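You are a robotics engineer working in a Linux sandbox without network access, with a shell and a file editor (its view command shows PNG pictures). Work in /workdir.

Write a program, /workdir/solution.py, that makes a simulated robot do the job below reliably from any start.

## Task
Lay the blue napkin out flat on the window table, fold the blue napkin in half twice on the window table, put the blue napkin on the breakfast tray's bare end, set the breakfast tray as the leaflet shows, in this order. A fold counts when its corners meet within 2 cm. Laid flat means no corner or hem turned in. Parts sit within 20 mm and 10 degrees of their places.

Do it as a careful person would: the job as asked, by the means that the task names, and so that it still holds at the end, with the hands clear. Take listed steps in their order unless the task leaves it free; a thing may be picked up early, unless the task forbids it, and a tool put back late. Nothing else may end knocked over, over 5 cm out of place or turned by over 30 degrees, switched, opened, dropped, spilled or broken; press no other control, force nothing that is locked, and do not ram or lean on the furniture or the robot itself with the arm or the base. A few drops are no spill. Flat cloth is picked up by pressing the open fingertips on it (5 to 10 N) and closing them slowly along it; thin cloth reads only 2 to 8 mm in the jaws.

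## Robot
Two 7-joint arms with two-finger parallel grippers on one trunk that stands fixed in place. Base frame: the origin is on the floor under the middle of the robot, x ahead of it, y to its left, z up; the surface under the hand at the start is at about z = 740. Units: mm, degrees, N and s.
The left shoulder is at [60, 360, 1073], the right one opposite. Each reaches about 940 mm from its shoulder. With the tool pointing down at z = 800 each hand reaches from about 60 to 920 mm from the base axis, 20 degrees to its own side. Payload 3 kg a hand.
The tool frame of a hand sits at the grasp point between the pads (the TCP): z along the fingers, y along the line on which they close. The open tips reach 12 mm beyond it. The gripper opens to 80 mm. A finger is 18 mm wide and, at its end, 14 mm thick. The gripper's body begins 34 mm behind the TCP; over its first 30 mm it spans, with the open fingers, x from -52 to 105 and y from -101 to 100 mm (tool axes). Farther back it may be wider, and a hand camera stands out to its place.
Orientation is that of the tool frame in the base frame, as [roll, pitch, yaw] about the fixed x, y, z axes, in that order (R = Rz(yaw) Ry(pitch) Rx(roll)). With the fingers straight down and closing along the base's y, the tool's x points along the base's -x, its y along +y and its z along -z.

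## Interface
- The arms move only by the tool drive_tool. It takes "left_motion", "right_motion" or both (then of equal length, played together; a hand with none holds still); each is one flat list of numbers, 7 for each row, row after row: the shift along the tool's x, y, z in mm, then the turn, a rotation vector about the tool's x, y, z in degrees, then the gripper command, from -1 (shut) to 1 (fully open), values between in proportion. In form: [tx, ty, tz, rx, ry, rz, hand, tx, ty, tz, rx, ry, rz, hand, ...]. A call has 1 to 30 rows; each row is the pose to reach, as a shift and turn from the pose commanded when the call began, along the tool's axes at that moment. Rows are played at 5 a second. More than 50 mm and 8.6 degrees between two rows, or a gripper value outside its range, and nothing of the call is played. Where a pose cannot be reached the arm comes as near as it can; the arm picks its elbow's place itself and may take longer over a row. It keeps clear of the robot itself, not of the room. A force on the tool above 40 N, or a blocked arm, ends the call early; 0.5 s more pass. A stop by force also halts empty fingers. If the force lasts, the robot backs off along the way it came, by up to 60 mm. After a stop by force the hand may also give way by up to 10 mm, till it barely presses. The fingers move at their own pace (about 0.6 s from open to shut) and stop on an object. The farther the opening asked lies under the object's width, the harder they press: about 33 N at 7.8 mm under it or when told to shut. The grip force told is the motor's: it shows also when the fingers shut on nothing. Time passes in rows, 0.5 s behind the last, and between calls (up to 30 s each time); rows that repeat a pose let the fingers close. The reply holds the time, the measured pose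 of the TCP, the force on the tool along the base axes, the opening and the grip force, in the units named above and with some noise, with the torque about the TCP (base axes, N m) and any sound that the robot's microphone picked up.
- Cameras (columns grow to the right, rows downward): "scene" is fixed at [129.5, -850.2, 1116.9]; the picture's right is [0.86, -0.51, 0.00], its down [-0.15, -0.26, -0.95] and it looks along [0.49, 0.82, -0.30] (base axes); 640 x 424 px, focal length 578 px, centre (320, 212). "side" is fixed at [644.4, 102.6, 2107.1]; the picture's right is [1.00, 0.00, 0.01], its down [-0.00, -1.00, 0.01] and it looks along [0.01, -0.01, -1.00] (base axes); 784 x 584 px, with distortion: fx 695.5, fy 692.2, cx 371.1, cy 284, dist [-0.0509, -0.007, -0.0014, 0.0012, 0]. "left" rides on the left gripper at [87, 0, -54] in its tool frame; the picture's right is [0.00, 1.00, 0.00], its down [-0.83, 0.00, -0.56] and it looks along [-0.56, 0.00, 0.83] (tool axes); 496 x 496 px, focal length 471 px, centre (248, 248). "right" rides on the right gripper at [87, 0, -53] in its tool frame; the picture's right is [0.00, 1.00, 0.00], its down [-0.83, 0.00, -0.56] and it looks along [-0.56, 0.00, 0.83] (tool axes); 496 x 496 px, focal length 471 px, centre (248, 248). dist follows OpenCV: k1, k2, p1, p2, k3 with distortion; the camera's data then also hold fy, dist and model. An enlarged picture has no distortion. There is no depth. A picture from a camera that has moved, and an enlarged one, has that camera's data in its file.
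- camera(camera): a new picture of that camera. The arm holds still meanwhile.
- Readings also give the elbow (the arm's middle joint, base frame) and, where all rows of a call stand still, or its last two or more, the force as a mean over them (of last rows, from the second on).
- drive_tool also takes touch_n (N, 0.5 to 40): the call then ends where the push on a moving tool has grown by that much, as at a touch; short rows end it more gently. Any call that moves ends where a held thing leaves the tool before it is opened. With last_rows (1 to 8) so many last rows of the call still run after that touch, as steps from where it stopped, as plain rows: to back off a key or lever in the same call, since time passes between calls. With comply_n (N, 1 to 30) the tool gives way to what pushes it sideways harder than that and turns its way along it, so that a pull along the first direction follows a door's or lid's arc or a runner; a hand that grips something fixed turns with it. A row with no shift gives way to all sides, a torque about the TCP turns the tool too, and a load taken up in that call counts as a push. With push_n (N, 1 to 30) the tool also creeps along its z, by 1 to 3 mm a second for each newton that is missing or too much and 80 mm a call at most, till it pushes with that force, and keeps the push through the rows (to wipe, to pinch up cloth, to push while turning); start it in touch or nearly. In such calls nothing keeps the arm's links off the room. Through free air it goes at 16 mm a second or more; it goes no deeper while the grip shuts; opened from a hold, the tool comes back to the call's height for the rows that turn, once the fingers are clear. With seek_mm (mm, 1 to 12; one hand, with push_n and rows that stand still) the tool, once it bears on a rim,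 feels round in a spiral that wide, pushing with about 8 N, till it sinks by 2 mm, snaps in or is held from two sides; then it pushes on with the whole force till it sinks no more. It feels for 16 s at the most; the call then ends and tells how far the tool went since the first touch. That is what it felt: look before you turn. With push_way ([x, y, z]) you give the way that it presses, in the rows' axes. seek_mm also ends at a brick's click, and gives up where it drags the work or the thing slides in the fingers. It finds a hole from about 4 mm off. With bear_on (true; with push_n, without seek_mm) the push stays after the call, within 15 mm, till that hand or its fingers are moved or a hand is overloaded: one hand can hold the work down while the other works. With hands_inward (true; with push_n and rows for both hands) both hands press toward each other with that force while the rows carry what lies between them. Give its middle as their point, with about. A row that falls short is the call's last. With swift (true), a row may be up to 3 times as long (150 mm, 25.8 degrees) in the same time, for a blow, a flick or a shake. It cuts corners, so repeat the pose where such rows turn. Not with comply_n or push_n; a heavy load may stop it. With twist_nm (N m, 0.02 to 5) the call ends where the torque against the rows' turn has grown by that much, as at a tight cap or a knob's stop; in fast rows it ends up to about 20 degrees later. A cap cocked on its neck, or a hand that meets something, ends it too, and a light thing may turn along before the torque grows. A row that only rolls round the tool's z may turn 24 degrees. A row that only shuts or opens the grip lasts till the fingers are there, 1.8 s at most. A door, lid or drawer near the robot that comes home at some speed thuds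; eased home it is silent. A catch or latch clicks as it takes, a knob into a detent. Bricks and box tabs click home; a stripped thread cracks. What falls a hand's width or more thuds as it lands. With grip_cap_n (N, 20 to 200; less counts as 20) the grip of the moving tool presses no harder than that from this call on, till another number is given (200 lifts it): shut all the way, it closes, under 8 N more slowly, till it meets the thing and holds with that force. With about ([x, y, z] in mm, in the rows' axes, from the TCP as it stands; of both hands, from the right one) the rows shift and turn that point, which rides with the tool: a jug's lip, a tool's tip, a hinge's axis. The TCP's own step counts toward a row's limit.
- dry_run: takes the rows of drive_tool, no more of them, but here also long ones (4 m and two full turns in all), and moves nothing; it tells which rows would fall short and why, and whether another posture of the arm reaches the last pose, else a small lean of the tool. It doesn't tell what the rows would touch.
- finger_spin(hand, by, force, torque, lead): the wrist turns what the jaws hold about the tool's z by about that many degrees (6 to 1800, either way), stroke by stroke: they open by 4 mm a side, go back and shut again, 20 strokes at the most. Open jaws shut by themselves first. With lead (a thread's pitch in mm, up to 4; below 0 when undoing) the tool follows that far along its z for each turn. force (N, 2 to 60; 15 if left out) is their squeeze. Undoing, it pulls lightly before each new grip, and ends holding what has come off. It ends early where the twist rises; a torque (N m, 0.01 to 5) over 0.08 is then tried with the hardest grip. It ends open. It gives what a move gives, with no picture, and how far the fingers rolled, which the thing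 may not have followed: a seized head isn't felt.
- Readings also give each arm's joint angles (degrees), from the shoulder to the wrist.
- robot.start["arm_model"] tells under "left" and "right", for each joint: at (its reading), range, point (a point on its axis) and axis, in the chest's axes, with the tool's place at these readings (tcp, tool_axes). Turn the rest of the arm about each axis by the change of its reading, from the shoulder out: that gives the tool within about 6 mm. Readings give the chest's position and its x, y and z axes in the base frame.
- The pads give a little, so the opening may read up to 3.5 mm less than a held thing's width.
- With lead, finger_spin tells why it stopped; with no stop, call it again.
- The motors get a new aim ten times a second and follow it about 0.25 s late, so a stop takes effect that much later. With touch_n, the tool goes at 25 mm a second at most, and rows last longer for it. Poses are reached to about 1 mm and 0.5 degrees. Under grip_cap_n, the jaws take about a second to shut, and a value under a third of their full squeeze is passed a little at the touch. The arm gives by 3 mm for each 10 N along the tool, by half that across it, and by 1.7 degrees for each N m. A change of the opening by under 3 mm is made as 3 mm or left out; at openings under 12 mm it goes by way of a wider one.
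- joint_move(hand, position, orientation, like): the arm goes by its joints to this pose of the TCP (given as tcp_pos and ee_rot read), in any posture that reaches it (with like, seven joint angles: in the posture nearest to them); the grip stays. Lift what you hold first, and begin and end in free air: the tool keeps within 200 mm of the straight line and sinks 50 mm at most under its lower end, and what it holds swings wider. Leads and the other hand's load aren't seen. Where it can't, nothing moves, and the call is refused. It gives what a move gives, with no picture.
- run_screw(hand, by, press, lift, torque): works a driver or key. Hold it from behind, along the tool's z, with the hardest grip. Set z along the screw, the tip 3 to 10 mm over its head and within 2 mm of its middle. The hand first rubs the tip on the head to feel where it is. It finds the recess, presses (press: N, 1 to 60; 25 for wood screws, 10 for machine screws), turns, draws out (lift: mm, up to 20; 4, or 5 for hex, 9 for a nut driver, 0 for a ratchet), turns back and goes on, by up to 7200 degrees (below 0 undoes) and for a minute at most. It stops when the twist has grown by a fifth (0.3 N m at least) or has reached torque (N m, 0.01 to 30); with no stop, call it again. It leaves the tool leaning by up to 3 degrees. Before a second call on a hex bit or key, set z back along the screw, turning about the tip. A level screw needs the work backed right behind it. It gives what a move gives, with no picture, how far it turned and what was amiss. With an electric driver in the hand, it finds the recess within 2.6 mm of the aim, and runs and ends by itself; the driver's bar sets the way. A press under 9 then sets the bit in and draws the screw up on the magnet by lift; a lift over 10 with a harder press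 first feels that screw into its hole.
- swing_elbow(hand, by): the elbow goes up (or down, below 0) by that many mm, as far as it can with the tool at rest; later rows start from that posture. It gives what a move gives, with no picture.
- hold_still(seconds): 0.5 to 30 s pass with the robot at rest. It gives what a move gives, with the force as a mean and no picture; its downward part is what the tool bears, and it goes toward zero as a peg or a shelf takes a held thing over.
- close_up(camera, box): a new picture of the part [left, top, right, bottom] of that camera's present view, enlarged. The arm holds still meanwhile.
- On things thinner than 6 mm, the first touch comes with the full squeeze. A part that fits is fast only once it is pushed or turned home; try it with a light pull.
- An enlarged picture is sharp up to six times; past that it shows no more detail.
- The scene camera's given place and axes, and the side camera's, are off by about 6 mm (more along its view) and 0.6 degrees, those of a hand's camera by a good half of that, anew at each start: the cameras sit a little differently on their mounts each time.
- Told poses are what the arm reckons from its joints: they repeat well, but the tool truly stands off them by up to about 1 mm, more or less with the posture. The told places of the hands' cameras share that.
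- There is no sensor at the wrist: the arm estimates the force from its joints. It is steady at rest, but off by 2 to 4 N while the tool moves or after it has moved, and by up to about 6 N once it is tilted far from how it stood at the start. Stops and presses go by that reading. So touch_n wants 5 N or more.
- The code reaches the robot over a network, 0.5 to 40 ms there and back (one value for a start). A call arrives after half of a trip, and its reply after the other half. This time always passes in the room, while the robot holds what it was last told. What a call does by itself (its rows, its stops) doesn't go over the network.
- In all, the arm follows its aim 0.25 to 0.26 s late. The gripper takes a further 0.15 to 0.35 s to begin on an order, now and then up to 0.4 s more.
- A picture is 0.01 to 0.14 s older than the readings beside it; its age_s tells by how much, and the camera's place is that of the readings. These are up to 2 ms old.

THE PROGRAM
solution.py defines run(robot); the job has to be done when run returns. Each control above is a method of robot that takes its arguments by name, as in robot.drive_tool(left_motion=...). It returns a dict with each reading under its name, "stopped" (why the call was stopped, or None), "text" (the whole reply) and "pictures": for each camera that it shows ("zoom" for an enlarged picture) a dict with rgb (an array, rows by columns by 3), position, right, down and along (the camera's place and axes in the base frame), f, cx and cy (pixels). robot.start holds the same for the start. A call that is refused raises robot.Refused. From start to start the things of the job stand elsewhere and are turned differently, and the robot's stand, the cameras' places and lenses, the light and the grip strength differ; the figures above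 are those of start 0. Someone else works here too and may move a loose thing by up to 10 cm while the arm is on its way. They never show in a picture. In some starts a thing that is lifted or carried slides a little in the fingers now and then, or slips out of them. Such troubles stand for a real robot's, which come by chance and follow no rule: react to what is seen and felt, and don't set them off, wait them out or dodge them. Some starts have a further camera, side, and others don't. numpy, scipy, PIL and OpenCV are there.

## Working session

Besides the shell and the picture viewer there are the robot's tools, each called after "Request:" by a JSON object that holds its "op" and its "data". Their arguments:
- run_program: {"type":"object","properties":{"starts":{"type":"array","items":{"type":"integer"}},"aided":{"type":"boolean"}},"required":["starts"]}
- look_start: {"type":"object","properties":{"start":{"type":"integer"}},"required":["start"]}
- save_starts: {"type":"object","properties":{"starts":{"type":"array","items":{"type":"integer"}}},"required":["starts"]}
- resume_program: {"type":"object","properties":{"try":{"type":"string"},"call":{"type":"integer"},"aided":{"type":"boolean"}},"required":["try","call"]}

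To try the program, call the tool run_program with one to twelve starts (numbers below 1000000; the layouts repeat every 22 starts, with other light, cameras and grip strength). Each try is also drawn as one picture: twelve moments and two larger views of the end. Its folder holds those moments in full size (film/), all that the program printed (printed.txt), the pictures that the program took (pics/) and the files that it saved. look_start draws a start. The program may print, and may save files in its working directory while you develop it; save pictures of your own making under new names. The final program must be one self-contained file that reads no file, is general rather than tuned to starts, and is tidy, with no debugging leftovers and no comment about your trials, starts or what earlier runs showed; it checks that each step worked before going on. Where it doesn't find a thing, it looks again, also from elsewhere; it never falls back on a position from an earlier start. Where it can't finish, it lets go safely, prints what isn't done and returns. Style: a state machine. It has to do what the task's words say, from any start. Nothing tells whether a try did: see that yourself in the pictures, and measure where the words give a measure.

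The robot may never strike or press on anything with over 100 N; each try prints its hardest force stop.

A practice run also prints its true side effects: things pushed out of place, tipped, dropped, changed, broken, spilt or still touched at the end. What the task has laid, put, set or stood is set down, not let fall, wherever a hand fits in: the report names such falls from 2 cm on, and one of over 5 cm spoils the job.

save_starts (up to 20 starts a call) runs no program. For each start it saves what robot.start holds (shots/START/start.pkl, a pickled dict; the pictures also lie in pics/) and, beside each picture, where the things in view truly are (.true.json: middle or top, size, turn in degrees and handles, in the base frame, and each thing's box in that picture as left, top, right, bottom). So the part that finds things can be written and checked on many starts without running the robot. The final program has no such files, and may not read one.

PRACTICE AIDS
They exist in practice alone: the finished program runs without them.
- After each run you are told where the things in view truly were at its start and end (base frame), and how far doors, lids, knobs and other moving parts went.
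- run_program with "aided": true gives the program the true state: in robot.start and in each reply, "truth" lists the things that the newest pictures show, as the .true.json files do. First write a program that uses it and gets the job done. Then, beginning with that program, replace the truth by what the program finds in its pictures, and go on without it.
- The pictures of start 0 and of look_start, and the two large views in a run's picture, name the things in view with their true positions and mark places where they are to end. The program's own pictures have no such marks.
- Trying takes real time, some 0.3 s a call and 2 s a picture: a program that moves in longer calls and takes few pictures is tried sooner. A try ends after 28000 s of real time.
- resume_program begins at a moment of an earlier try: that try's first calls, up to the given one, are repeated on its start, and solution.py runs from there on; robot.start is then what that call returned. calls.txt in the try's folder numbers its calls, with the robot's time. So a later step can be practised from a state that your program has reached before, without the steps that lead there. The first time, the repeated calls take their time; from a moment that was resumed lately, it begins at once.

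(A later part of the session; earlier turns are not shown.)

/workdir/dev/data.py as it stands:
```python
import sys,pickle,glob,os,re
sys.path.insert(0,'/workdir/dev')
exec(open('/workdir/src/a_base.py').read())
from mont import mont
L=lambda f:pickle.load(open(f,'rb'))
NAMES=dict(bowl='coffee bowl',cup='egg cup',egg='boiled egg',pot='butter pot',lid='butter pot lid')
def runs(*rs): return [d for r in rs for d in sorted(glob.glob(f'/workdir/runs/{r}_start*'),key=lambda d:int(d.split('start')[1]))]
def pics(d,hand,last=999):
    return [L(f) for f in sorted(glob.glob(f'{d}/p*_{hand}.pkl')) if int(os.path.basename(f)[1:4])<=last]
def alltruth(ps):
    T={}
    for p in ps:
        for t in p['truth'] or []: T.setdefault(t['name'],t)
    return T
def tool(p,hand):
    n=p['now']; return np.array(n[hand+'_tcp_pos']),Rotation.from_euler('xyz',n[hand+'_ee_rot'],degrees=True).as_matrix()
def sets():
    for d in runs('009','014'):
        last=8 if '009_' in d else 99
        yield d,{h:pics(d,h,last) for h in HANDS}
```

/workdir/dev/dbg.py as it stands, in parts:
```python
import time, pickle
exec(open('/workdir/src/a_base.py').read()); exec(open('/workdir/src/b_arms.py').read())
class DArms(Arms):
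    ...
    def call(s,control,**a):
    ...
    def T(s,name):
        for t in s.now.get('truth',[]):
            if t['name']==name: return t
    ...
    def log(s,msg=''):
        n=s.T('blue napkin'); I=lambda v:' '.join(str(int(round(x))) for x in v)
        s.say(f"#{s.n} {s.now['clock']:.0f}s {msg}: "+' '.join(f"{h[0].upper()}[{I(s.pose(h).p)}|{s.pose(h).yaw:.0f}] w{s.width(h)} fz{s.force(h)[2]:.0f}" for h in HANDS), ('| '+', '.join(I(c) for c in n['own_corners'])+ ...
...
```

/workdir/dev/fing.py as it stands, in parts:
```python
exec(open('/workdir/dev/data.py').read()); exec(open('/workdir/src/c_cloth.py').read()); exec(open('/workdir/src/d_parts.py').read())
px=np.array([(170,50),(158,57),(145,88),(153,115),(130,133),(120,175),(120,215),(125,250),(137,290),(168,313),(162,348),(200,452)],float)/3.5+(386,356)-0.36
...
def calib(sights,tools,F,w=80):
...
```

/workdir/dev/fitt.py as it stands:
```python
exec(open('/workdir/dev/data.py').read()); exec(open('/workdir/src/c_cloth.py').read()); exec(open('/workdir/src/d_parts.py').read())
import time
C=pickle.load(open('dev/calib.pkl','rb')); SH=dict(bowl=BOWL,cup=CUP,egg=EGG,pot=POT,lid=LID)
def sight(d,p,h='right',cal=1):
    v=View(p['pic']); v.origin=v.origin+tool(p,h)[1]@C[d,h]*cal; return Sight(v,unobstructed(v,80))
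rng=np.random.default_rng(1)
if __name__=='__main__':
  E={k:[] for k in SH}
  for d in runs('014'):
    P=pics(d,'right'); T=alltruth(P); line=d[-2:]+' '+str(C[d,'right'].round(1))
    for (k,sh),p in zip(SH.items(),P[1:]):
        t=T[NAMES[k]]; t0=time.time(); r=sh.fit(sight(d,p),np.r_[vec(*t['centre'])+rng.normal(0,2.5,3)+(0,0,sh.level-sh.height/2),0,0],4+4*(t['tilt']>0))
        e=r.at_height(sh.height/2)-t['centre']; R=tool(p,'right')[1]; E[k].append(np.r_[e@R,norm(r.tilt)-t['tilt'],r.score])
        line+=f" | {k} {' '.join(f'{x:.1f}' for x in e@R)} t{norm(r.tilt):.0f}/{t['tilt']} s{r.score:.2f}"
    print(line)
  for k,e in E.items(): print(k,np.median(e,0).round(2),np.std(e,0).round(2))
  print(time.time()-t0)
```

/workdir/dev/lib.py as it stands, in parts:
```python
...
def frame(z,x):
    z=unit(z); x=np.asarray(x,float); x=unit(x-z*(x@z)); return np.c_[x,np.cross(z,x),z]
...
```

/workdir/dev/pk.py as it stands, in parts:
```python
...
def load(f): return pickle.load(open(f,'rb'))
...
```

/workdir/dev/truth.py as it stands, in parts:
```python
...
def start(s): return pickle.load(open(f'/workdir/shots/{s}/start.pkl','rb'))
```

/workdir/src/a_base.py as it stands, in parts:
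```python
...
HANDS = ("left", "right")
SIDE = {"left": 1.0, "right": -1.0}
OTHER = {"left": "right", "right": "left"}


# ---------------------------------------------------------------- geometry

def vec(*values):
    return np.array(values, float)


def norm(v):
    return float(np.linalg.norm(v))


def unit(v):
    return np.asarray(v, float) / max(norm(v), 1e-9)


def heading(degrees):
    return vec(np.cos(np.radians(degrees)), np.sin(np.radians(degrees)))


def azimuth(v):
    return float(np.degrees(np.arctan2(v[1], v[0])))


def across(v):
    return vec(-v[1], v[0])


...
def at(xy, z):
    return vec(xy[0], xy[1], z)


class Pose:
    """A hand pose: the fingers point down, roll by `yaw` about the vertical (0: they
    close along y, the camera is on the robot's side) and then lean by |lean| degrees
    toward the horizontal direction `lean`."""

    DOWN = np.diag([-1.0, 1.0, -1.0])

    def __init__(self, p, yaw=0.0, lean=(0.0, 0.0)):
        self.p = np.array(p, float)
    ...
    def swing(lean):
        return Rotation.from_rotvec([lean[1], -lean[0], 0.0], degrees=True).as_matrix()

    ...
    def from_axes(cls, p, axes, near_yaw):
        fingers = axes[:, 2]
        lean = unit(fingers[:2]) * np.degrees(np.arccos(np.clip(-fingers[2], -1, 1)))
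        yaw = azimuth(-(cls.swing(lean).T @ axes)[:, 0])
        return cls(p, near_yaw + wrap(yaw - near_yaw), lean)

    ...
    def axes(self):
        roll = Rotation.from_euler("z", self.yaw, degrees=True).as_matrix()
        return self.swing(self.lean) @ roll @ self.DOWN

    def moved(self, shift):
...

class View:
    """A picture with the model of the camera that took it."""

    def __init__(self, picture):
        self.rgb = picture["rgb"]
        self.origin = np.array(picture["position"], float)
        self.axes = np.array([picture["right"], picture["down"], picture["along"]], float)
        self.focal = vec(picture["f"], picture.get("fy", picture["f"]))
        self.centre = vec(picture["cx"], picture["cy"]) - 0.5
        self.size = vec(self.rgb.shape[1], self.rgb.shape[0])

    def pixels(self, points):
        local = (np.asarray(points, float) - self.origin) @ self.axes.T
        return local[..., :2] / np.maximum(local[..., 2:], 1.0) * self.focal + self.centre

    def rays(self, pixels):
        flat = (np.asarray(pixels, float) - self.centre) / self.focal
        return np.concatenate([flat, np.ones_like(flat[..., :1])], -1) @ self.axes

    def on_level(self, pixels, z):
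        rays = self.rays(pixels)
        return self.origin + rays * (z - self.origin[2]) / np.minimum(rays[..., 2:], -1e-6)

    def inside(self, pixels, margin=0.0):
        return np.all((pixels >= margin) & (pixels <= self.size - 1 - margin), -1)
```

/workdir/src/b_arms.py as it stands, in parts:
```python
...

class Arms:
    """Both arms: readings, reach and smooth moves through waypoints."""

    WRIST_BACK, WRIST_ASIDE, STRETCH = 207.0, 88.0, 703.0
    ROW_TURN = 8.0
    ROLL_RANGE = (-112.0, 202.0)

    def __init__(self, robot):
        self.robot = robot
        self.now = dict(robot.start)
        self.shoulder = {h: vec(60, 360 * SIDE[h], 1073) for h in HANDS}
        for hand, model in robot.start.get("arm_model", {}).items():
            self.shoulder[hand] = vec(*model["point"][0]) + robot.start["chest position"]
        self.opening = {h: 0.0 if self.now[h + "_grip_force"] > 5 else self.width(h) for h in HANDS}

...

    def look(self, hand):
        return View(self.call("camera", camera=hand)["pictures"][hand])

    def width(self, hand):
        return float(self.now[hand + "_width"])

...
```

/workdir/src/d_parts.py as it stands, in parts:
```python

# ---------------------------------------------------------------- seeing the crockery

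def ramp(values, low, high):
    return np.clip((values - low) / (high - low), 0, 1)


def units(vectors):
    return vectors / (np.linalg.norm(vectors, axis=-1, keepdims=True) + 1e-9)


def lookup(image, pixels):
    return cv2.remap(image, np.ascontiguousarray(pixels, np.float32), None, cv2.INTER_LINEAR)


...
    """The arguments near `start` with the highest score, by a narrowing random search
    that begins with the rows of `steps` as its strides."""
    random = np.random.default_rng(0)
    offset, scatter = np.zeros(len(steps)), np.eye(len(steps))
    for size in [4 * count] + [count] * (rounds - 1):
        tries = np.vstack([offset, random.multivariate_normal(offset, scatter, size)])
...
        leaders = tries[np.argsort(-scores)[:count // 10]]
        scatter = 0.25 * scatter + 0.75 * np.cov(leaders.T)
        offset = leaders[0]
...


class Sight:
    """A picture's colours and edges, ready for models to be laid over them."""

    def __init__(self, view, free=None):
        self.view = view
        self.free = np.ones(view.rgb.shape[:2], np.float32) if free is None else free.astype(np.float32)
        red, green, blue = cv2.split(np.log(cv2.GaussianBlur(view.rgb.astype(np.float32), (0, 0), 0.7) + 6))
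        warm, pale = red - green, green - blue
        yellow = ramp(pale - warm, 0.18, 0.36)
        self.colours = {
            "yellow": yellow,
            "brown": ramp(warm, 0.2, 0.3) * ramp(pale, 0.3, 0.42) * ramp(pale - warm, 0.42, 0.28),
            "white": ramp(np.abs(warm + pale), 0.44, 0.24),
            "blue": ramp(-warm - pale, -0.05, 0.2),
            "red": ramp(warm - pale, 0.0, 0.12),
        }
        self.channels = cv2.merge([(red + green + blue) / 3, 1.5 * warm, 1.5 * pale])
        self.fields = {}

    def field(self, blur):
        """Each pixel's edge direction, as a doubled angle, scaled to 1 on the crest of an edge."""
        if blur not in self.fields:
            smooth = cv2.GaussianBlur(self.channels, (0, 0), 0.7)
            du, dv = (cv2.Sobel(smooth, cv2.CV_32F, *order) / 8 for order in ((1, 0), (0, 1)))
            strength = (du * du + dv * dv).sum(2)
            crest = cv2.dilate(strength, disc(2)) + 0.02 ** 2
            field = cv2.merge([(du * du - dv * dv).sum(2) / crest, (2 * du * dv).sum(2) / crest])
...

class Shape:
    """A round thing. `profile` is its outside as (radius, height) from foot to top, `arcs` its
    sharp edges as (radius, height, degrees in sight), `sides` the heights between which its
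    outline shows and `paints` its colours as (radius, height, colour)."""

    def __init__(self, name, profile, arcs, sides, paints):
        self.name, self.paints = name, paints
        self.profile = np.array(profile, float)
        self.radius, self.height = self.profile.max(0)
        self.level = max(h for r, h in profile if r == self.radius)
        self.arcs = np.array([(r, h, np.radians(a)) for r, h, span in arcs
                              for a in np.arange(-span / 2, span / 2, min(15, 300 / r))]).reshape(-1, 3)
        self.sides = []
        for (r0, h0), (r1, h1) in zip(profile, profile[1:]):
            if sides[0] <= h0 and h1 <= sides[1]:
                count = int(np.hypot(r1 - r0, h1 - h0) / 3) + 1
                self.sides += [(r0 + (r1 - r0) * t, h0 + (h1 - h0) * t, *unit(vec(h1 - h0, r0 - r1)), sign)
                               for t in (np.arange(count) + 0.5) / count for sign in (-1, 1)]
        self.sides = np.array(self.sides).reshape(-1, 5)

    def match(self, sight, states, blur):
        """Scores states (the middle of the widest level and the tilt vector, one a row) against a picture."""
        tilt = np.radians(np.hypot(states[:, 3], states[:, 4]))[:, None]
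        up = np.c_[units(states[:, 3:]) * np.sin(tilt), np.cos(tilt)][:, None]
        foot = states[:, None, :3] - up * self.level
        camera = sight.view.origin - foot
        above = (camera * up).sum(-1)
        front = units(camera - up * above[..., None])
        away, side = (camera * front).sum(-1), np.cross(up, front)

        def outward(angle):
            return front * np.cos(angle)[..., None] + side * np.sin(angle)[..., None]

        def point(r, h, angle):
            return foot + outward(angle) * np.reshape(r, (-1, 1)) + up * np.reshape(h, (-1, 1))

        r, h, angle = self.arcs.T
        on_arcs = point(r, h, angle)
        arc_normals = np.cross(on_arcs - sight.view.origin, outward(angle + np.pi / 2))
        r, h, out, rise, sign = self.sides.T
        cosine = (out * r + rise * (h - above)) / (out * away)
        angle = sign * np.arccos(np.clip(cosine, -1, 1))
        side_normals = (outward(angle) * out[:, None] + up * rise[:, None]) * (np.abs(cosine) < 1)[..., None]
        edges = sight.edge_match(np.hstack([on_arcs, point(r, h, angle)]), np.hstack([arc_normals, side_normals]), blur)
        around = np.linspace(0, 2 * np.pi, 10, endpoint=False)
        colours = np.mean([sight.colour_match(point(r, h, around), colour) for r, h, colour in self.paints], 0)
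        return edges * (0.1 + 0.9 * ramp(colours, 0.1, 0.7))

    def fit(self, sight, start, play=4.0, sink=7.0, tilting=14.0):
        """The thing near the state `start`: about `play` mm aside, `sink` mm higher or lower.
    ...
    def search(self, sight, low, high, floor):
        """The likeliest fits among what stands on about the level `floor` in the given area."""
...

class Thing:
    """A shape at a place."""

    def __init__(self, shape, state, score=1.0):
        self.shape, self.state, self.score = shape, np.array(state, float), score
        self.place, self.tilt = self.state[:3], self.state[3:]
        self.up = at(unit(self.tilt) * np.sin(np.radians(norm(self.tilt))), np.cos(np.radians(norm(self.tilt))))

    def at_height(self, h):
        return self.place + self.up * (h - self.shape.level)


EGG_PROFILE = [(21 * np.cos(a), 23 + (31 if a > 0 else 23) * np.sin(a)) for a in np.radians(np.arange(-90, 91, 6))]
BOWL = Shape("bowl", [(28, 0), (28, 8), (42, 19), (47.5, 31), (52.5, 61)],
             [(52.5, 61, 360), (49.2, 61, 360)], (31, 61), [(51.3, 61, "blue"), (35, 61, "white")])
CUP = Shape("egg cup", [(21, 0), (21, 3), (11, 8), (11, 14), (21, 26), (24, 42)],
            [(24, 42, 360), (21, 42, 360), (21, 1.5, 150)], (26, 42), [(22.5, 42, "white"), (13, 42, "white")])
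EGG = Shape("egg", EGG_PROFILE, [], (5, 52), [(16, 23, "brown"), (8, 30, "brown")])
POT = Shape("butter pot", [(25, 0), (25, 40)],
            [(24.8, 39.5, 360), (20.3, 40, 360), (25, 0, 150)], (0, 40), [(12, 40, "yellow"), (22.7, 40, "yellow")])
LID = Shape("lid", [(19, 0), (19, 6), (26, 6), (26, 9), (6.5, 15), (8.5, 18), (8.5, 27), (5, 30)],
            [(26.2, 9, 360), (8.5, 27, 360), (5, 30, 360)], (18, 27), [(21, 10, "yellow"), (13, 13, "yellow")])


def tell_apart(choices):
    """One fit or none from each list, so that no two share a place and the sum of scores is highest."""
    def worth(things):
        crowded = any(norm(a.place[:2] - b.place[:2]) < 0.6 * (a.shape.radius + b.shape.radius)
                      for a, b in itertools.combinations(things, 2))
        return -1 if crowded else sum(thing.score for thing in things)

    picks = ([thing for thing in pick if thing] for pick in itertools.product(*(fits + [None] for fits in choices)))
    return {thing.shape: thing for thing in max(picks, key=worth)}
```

View /workdir/view/a.png

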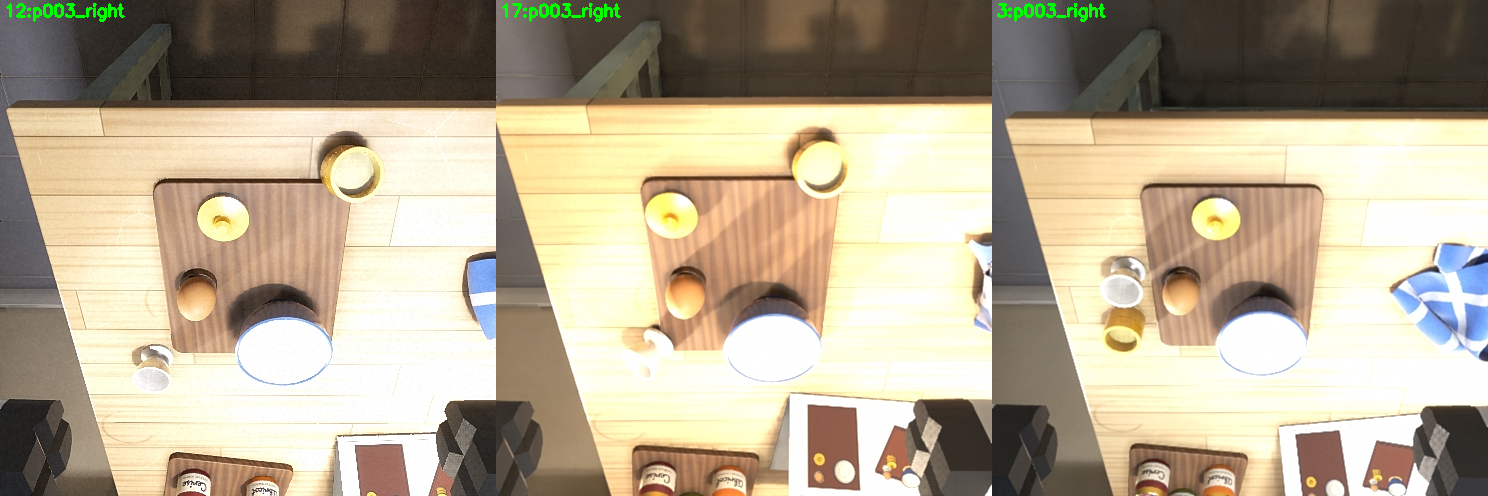

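```bash
cd /workdir; mkdir -p old; cp -r src old/src1; sed -i 's#/workdir/src/#/workdir/old/src1/#g' dev/dbg.py dev/fx.py dev/exp009.py dev/data.py dev/fing.py dev/fitt.py
python - <<'E'
s=open('src/a_base.py').read()
s=s[:s.index('class View:')]
s=s.replace('''OTHER = {"left": "right", "right": "left"}
''','''OTHER = {"left": "right", "right": "left"}
TABLE = 740.0


class Setback(Exception):
    """A step has not come out as it should."""
''')
s=s.replace('''def heading(degrees):''','''def units(vectors):
    return vectors / (np.linalg.norm(vectors, axis=-1, keepdims=True) + 1e-9)


def heading(degrees):''')
s=s.replace('''class Pose:''','''def ramp(values, low, high):
    return np.clip((values - low) / (high - low), 0, 1)


def ring(xy, radius, z, count=16):
    angles = np.linspace(0, 2 * np.pi, count, endpoint=False)
    return np.c_[xy[0] + radius * np.cos(angles), xy[1] + radius * np.sin(angles), np.full(count, z)]


def block(xs, ys, zs):
    return np.array(list(itertools.product(xs, ys, zs)), float)


def spin(degrees):
    return Rotation.from_euler("z", degrees, degrees=True).as_matrix()


def slope(direction):
    """The angle of a unit vector from the vertical, as a horizontal vector."""
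    return unit(direction[:2]) * np.degrees(np.arccos(np.clip(direction[2], -1, 1)))


class Pose:''')
s=s.replace('''        fingers = axes[:, 2]
        lean = unit(fingers[:2]) * np.degrees(np.arccos(np.clip(-fingers[2], -1, 1)))
''','''        lean = -slope(-axes[:, 2])
''').replace('''        roll = Rotation.from_euler("z", self.yaw, degrees=True).as_matrix()
        return self.swing(self.lean) @ roll @ self.DOWN
''','''        return self.swing(self.lean) @ spin(self.yaw) @ self.DOWN

    def carry(self, points):
        """Points of the tool frame in the base frame."""
        return self.p + points @ self.axes.T
''')
s+='''def climb(score, start, steps, rounds=5, count=150):
    """The arguments near `start` with the highest score, by a narrowing random search
    that begins with the rows of `steps` as its strides."""
    random = np.random.default_rng(0)
    offset, scatter = np.zeros(len(steps)), np.eye(len(steps))
    for size in [4 * count] + [count] * (rounds - 1):
        tries = np.vstack([offset, random.multivariate_normal(offset, scatter, size)])
        scores = score(start + tries @ steps)
        leaders = tries[np.argsort(-scores)[:count // 10]]
        scatter = 0.25 * scatter + 0.75 * np.cov(leaders.T)
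        offset = leaders[0]
    return start + offset @ steps, float(scores.max())


# ---------------------------------------------------------------- pictures

def disc(radius):
    return cv2.getStructuringElement(cv2.MORPH_ELLIPSE, (2 * radius + 1, 2 * radius + 1))


def lookup(image, pixels):
    return cv2.remap(image, np.ascontiguousarray(pixels, np.float32), None, cv2.INTER_LINEAR)


def largest_patch(mask):
    labels, _ = ndimage.label(mask)
    return labels == 1 + np.argmax(np.bincount(labels.ravel(), minlength=2)[1:])


class View:
    """A picture, the model of the camera that took it, and its colours and edges."""

    def __init__(self, picture, shift=0.0):
        self.rgb = picture["rgb"]
        self.origin = np.array(picture["position"], float) + shift
        self.axes = np.array([picture["right"], picture["down"], picture["along"]], float)
        self.focal = float(picture["f"])
        self.centre = vec(picture["cx"], picture["cy"]) - 0.5
        self.size = vec(self.rgb.shape[1], self.rgb.shape[0])
        self.free = np.ones(self.rgb.shape[:2], np.float32)
        red, green, blue = cv2.split(np.log(cv2.GaussianBlur(self.rgb.astype(np.float32), (0, 0), 0.7) + 6))
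        warm, pale = red - green, green - blue
        self.colours = {
            "yellow": ramp(pale - warm, 0.18, 0.36),
            "brown": ramp(warm, 0.2, 0.3) * ramp(pale, 0.3, 0.42) * ramp(pale - warm, 0.42, 0.28),
            "white": ramp(np.abs(warm + pale), 0.44, 0.24),
            "blue": ramp(-warm - pale, -0.05, 0.2),
            "red": ramp(warm - pale, 0.0, 0.1),
            "cork": ramp(pale - warm, 0.0, 0.1),
        }
        self.channels = cv2.merge([(red + green + blue) / 3, 1.5 * warm, 1.5 * pale])
        self.fields = {}

    def pixels(self, points):
        local = (np.asarray(points, float) - self.origin) @ self.axes.T
        return local[..., :2] / np.maximum(local[..., 2:], 1.0) * self.focal + self.centre

    def scale(self, point):
        """Pixels to the millimetre at that point."""
        return self.focal / norm(point - self.origin)

    def hide(self, body):
        """Leaves out the part of the picture that a convex body (a cloud of points) covers."""
        if ((body - self.origin) @ self.axes[2]).min() > 20:
            cv2.fillConvexPoly(self.free, cv2.convexHull(self.pixels(body).astype(np.int32)), 0.0)

    def field(self, blur):
        """Each pixel's edge direction, as a doubled angle, scaled to 1 on the crest of an edge."""
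        if blur not in self.fields:
            smooth = cv2.GaussianBlur(self.channels, (0, 0), 0.7)
            du, dv = (cv2.Sobel(smooth, cv2.CV_32F, *order) / 8 for order in ((1, 0), (0, 1)))
            crest = cv2.dilate((du * du + dv * dv).sum(2), disc(2)) + 0.02 ** 2
            field = cv2.merge([(du * du - dv * dv).sum(2) / crest, (2 * du * dv).sum(2) / crest])
            self.fields[blur] = cv2.GaussianBlur(field, (0, 0), blur) * np.float32(np.hypot(1, blur))
        return self.fields[blur]

    def edge_match(self, points, normals, blur):
        """How well each row of outline points lies on edges of the picture. The normals are
        those of the planes through the camera that touch the outline there."""
        pixels = self.pixels(points)
        u, v = np.moveaxis(units(normals @ self.axes[:2].T), -1, 0)
        field, free = lookup(self.field(blur), pixels), lookup(self.free, pixels) * normals.any(-1)
        match = field[..., 0] * (u * u - v * v) + field[..., 1] * 2 * u * v
        return (match * free).sum(1) / np.maximum(free.sum(1), 0.5 * free.shape[1])

    def colour_match(self, points, colour):
        pixels = self.pixels(points)
        free = lookup(self.free, pixels)
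        return (lookup(self.colours[colour], pixels) * free).sum(1) / np.maximum(free.sum(1), 0.4 * free.shape[1])


class TopView:
    """A picture redrawn as seen from above on a level surface; rows run along x, columns along y."""

    def __init__(self, view, low, high, z, cell=1.0):
        self.low, self.cell = np.array(low, float), cell
        self.xy = np.moveaxis(np.mgrid[low[0]:high[0]:cell, low[1]:high[1]:cell], 0, -1)
        self.pixels = view.pixels(np.dstack([self.xy, np.full(self.xy.shape[:2], z)]))
        self.seen = self.sample(view.free) > 0.99

    def sample(self, image):
        return lookup(image, self.pixels)

    def value(self, grid, xy):
        index = (np.atleast_2d(xy) - self.low) / self.cell
        return ndimage.map_coordinates(grid.astype(np.float32), np.moveaxis(index, -1, 0), order=0)
'''
open('src/a_base.py','w').write(s)

s=open('src/d_parts.py').read()
s='\n\n# ---------------------------------------------------------------- seeing the crockery\n\n'+s[s.index('class Shape:'):]
s=s.replace('sight.view.','view.').replace('sight.','view.').replace('sight,','view,').replace('degrees in view)','degrees in sight)')
s=s.replace("""        ray = start[:3] - view.origin
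        scale, ray = view.focal[0] / norm(ray), unit(ray)
""","""        scale, ray = view.scale(start[:3]), unit(start[:3] - view.origin)
""").replace("""            scale = view.focal[0] / (view.origin[2] - floor)
            states = states[np.argsort(-self.match(view, states, round(2 * scale)))]""","""            states = states[np.argsort(-self.match(view, states, round(2 * view.scale(states.mean(0)[:3]))))]""")
s=s.replace("""                    return self.match(view, states, blur) - 0.03 * np.maximum(0, np.abs(states[:, 2] - start[2]) - sink)
""","""                    astray = (np.maximum(0, np.abs(states[:, 2] - start[2]) - sink)
                              + np.maximum(0, np.hypot(*(states[:, 3:] - start[3:]).T) - 2.5 * tilting))
                    return self.match(view, states, blur) - 0.03 * astray
""")
s=s.replace("""for a in np.arange(-span / 2, span / 2, min(15, 300 / r))])""","""for a in np.linspace(-span / 2, span / 2, count, endpoint=False)])""").replace("for r, h, span in arcs","for r, h, span, count in arcs").replace("(radius, height, degrees in sight)","(radius, height, degrees in sight, weight)")
s=s.replace("count = int(np.hypot(r1 - r0, h1 - h0) / 3) + 1","count = int(np.hypot(r1 - r0, h1 - h0) / 4.5) + 1")
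s=s.replace("[(52.5, 61, 360), (49.2, 61, 360)]","[(52.5, 61, 360, 48), (49.2, 61, 360, 48)]").replace("[(24, 42, 360), (21, 42, 360), (21, 1.5, 150)]","[(24, 42, 360, 30), (21, 42, 360, 36), (21, 1.5, 150, 14)]").replace("[(24.8, 39.5, 360), (20.3, 40, 360), (25, 0, 150)]","[(24.8, 39.5, 360, 28), (20.3, 40, 360, 42), (25, 0, 150, 10)]").replace("[(26.2, 9, 360), (8.5, 27, 360), (5, 30, 360)]","[(26.2, 9, 360, 42), (8.5, 27, 360, 20), (5, 30, 360, 12)]")
s=s.replace("self.fit(view, states[0])","self.fit(view, states[0], **limits)").replace("def search(self, view, low, high, floor):","def search(self, view, low, high, floor, **limits):")
a=s.index('class Thing:'); b=s.index('EGG_PROFILE')
s=s[:a]+'''class Thing:
    """A shape at a place."""

    def __init__(self, shape, state, score=1.0):
        self.shape, self.state, self.score = shape, np.array(state, float), score
        self.place, self.tilt = self.state[:3], self.state[3:]
        self.axes = Pose.swing(-self.tilt)
        self.up = self.axes[:, 2]

    def at_height(self, h):
        return self.place + self.up * (h - self.shape.level)

    def points(self):
        local = np.vstack([ring((0, 0), r, h - self.shape.level) for r, h in self.shape.profile])
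        return self.place + local @ self.axes.T

    def gap(self, points):
        """The distance from the nearest of the points to the cylinder around the thing."""
        local = (points - self.at_height(self.shape.height / 2)) @ self.axes
        wide, high = np.hypot(local[:, 0], local[:, 1]) - self.shape.radius, np.abs(local[:, 2]) - self.shape.height / 2
        return float((np.hypot(np.maximum(wide, 0), np.maximum(high, 0)) + np.minimum(np.maximum(wide, high), 0)).min())


'''+s[b:]
s=s.replace('''    def match(self, view, states, blur):''','''    def standing(self, xy, floor):
        return Thing(self, (xy[0], xy[1], floor + self.level, 0, 0))

    def match(self, view, states, blur):''')
s=s.replace('''

def tell_apart''','''BIG_MAT, SMALL_MAT = (Shape("mat", [(r, 0), (r, 2)], [(r, 2, 360, 48)], (0, 0),
                            [(r + 5, 2, "red"), (r - 6, 2, "cork")]) for r in (40, 27))


def tell_apart''')
s+='''

class Tray:
    """The tray's rim as a rectangle; `along` runs from its bare end to the mats."""

    FLOOR, RIM = TABLE + 7, TABLE + 20

    def __init__(self, view):
        top = TopView(view, (450, -100), (1050, 850), self.RIM, cell=2.0)
        red = (cv2.blur(top.sample(view.colours["red"]), (3, 3)) > 0.5) & top.seen
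        dim = top.sample(view.channels[..., 0])
        lit = cv2.morphologyEx((dim > np.percentile(dim[top.seen], 90) - 0.45).astype(np.uint8), cv2.MORPH_CLOSE, disc(2))
        mask = largest_patch(cv2.morphologyEx((red & (lit == 0)).astype(np.uint8), cv2.MORPH_OPEN, disc(1)))
        if mask.sum() < 4000:
            raise Setback("the tray is not in sight")
        corners = cv2.boxPoints(cv2.minAreaRect(top.xy[mask].astype(np.float32))).astype(float)
        short, long = sorted((corners[1] - corners[0], corners[2] - corners[1]), key=norm)
        self.centre, self.length, self.width = corners.mean(0), norm(long), norm(short)
        self.along = unit(long) * np.sign(long[0])
        self.low, self.high = corners.min(0), corners.max(0)

    def point(self, local):
        return self.centre + self.along * local[0] + across(self.along) * local[1]

    def local(self, xy):
        return vec((xy - self.centre) @ self.along, (xy - self.centre) @ across(self.along))
'''
open('src/d_parts.py','w').write(s)

s=open('src/b_arms.py').read()
s=s.replace('''class Arms:''','''FINGER_EDGE = np.array([(7.2, 13, 11.2), (7.2, 0, 11.2), (5.3, 0, 12.2), (2.0, 0, 12.6), (1.7, 0, 10.7), (-2.5, 0, 12.6),
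                        (-6.3, 0, 12.2), (-8.5, 0, 10.7), (-9.6, 0, 8.8), (-9.9, 0, 6.1), (-6.6, 0, 2.2),
                        (-9.2, 0, 1.6), (-9.0, 0, -5.2)])
HAND_BODY = np.vstack([block((-26, -13, 0, 13, 26), np.linspace(-102, 102, 15), (-34,)),
                       block((-33, 33), np.linspace(-102, 102, 15), (-46, -70)),
                       block((-52, 50, 70, 88, 105), (-22, 0, 22), (-34, -60))])


def finger(opening, side, margin=0.0):
    """Points on a finger, in the tool frame."""
    wide = (-10 - margin, 0, 10 + margin)
    return np.vstack([block(wide, side * (opening / 2 + vec(-margin, thick + margin)), (z,))
                      for z, thick in ((12 + margin, 14), (0, 16), (-12, 20), (-24, 24), (-34, 27))])


class Arms:''')
s=s.replace('''    def look(self, hand):
        return View(self.call("camera", camera=hand)["pictures"][hand])
''','''    def look(self, hand, area=None):
        """A picture of the hand's camera; with `area`, one enlarged to the box around these points."""
        pose = self.pose(hand)
        shift = pose.axes @ self.mount_error[hand]
        view = View(self.call("camera", camera=hand)["pictures"][hand], shift)
        if area is not None:
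            pixels = np.clip(view.pixels(area), 0, view.size)
            box = [int(n) for n in (*pixels.min(0), *pixels.max(0))]
            if min(box[2] - box[0], box[3] - box[1]) > 60:
                view = View(self.call("close_up", camera=hand, box=box)["pictures"]["zoom"], shift)
        for side in (-1, 1):
            view.hide(pose.carry(finger(self.width(hand), side, 1.5)))
        return view

    def calibrate(self, hand):
        """Finds how far the camera sits off its told place, from where it sees the open fingertips."""
        pose = self.pose(hand)
        self.finger_views[hand].append((View(self.call("camera", camera=hand)["pictures"][hand]), pose))
        pieces = [(a + (b - a) * t + vec(0, self.width(hand) / 2, 0), b - a) for a, b in zip(FINGER_EDGE, FINGER_EDGE[1:])
                  for t in np.arange(0.5, norm(b - a)) / norm(b - a)]
        points, tangents = (np.vstack([part, part * (1, -1, 1)]) for part in map(np.array, zip(*pieces)))

        def score(errors, blur):
            total = 0
            for view, seen_from in self.finger_views[hand]:
                edge = seen_from.carry(points - errors[:, None])
                total += view.edge_match(edge, np.cross(edge - view.origin, tangents @ seen_from.axes.T), blur)
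            return total / len(self.finger_views[hand])

        error = np.zeros(3)
        for blur, stride in ((6, 3.5), (2, 1.2), (0.7, 0.4)):
            error, match = climb(lambda errors: score(errors, blur), error, np.eye(3) * stride, rounds=7, count=200)
        if match > 0.3:
            self.mount_error[hand] = error
        return match
''')
s=s.replace('''        self.opening = {h''','''        self.mount_error = {h: np.zeros(3) for h in HANDS}
        self.finger_views = {h: [] for h in HANDS}
        self.opening = {h''')
open('src/b_arms.py','w').write(s)
E
cat > dev/new.py <<'E'
import sys,pickle,glob,os,re,time
sys.path.insert(0,'/workdir/dev')
from mont import mont
for f in ('a_base','b_arms','d_parts'): exec(compile(open(f'/workdir/src/{f}.py').read(),f,'exec'))
exec('L=lambda'+open('/workdir/dev/data.py').read().split('L=lambda')[1])
I=lambda v:' '.join(str(int(round(x))) for x in np.ravel(v))
E
cat > dev/trayt.py <<'E'
exec(open('/workdir/dev/new.py').read())
C=pickle.load(open('dev/calib.pkl','rb'))
for d,P in sets():
    p=P['left'][0]; T=alltruth(P['left']+P['right']); c=vec(*T['breakfast tray']['centre'][:2]); v=View(p['pic'],tool(p,'left')[1]@C[d,'left'])
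    t=Tray(v); b=BIG_MAT.search(v,t.low,t.high,747,sink=.5,tilting=0); s=SMALL_MAT.search(v,t.low,t.high,747,sink=.5,tilting=0)
    print(d[-7:],I(t.centre-c),'|',I([t.length,t.width,azimuth(t.along)]),'|',*[f'{I(m.place-at(c,0))} {m.score:.2f};' for m in b[:2]+s])
E
python dev/trayt.py
```

```text
_start0 -1 -3 | 364 244 0 | 107 48 749 0.86; 149 -81 749 0.36; 138 -73 749 0.89; 61 -71 749 0.63;
_start1 -3 -2 | 364 246 0 | 104 51 749 0.82; 149 -64 749 0.32; 136 -70 749 0.75; 59 -68 749 0.69;
_start2 -4 -3 | 370 248 0 | 107 48 749 0.81; 151 -69 749 0.32; 60 -71 750 0.69; 137 -74 748 0.75; 119 40 749 0.26;
_start3 -2 1 | 370 248 0 | 106 52 749 0.82; 150 -74 749 0.31; 60 -67 750 0.68; 137 -69 749 0.77;
_start4 1 1 | 372 248 0 | 109 54 749 0.83; 152 -75 749 0.35; 140 -68 749 0.89; 62 -67 749 0.62;
_start5 -3 2 | 368 246 0 | 106 53 749 0.85; 149 -63 749 0.33; 136 -68 749 0.86; 60 -66 750 0.67; 120 62 749 0.29;
_start6 1 0 | 376 246 0 | 109 51 749 0.82; 149 -80 749 0.32; 138 -70 749 0.85; 62 -68 750 0.63;
_start7 0 -1 | 370 244 0 | 106 49 749 0.85; 150 -68 749 0.35; 136 -72 749 0.85; 60 -70 749 0.65;
_start8 -5 0 | 364 246 0 | 104 52 749 0.79; 146 -79 749 0.29; 58 -67 750 0.72; 134 -69 749 0.71; 116 43 749 0.28;
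_start9 -1 0 | 368 246 0 | 106 52 749 0.82; 151 -65 749 0.31; 61 -68 749 0.67; 137 -69 749 0.81;
start10 -10 -2 | 358 242 0 | 98 50 749 0.83; 143 -66 749 0.30; 128 -71 749 0.77; 53 -69 749 0.73;
start11 -2 1 | 366 244 0 | 106 53 749 0.85; 148 -77 749 0.36; 136 -68 749 0.89; 60 -67 749 0.64; 119 62 749 0.25;Traceback (most recent call last):
  File "/workdir/dev/trayt.py", line 4, in <module>
    p=P['left'][0]; T=alltruth(P['left']+P['right']); c=vec(*T['breakfast tray']['centre'][:2]); v=View(p['pic'],tool(p,'left')[1]@C[d,'left'])
                                                             ~^^^^^^^^^^^^^^^^^^
KeyError: 'breakfast tray'
```

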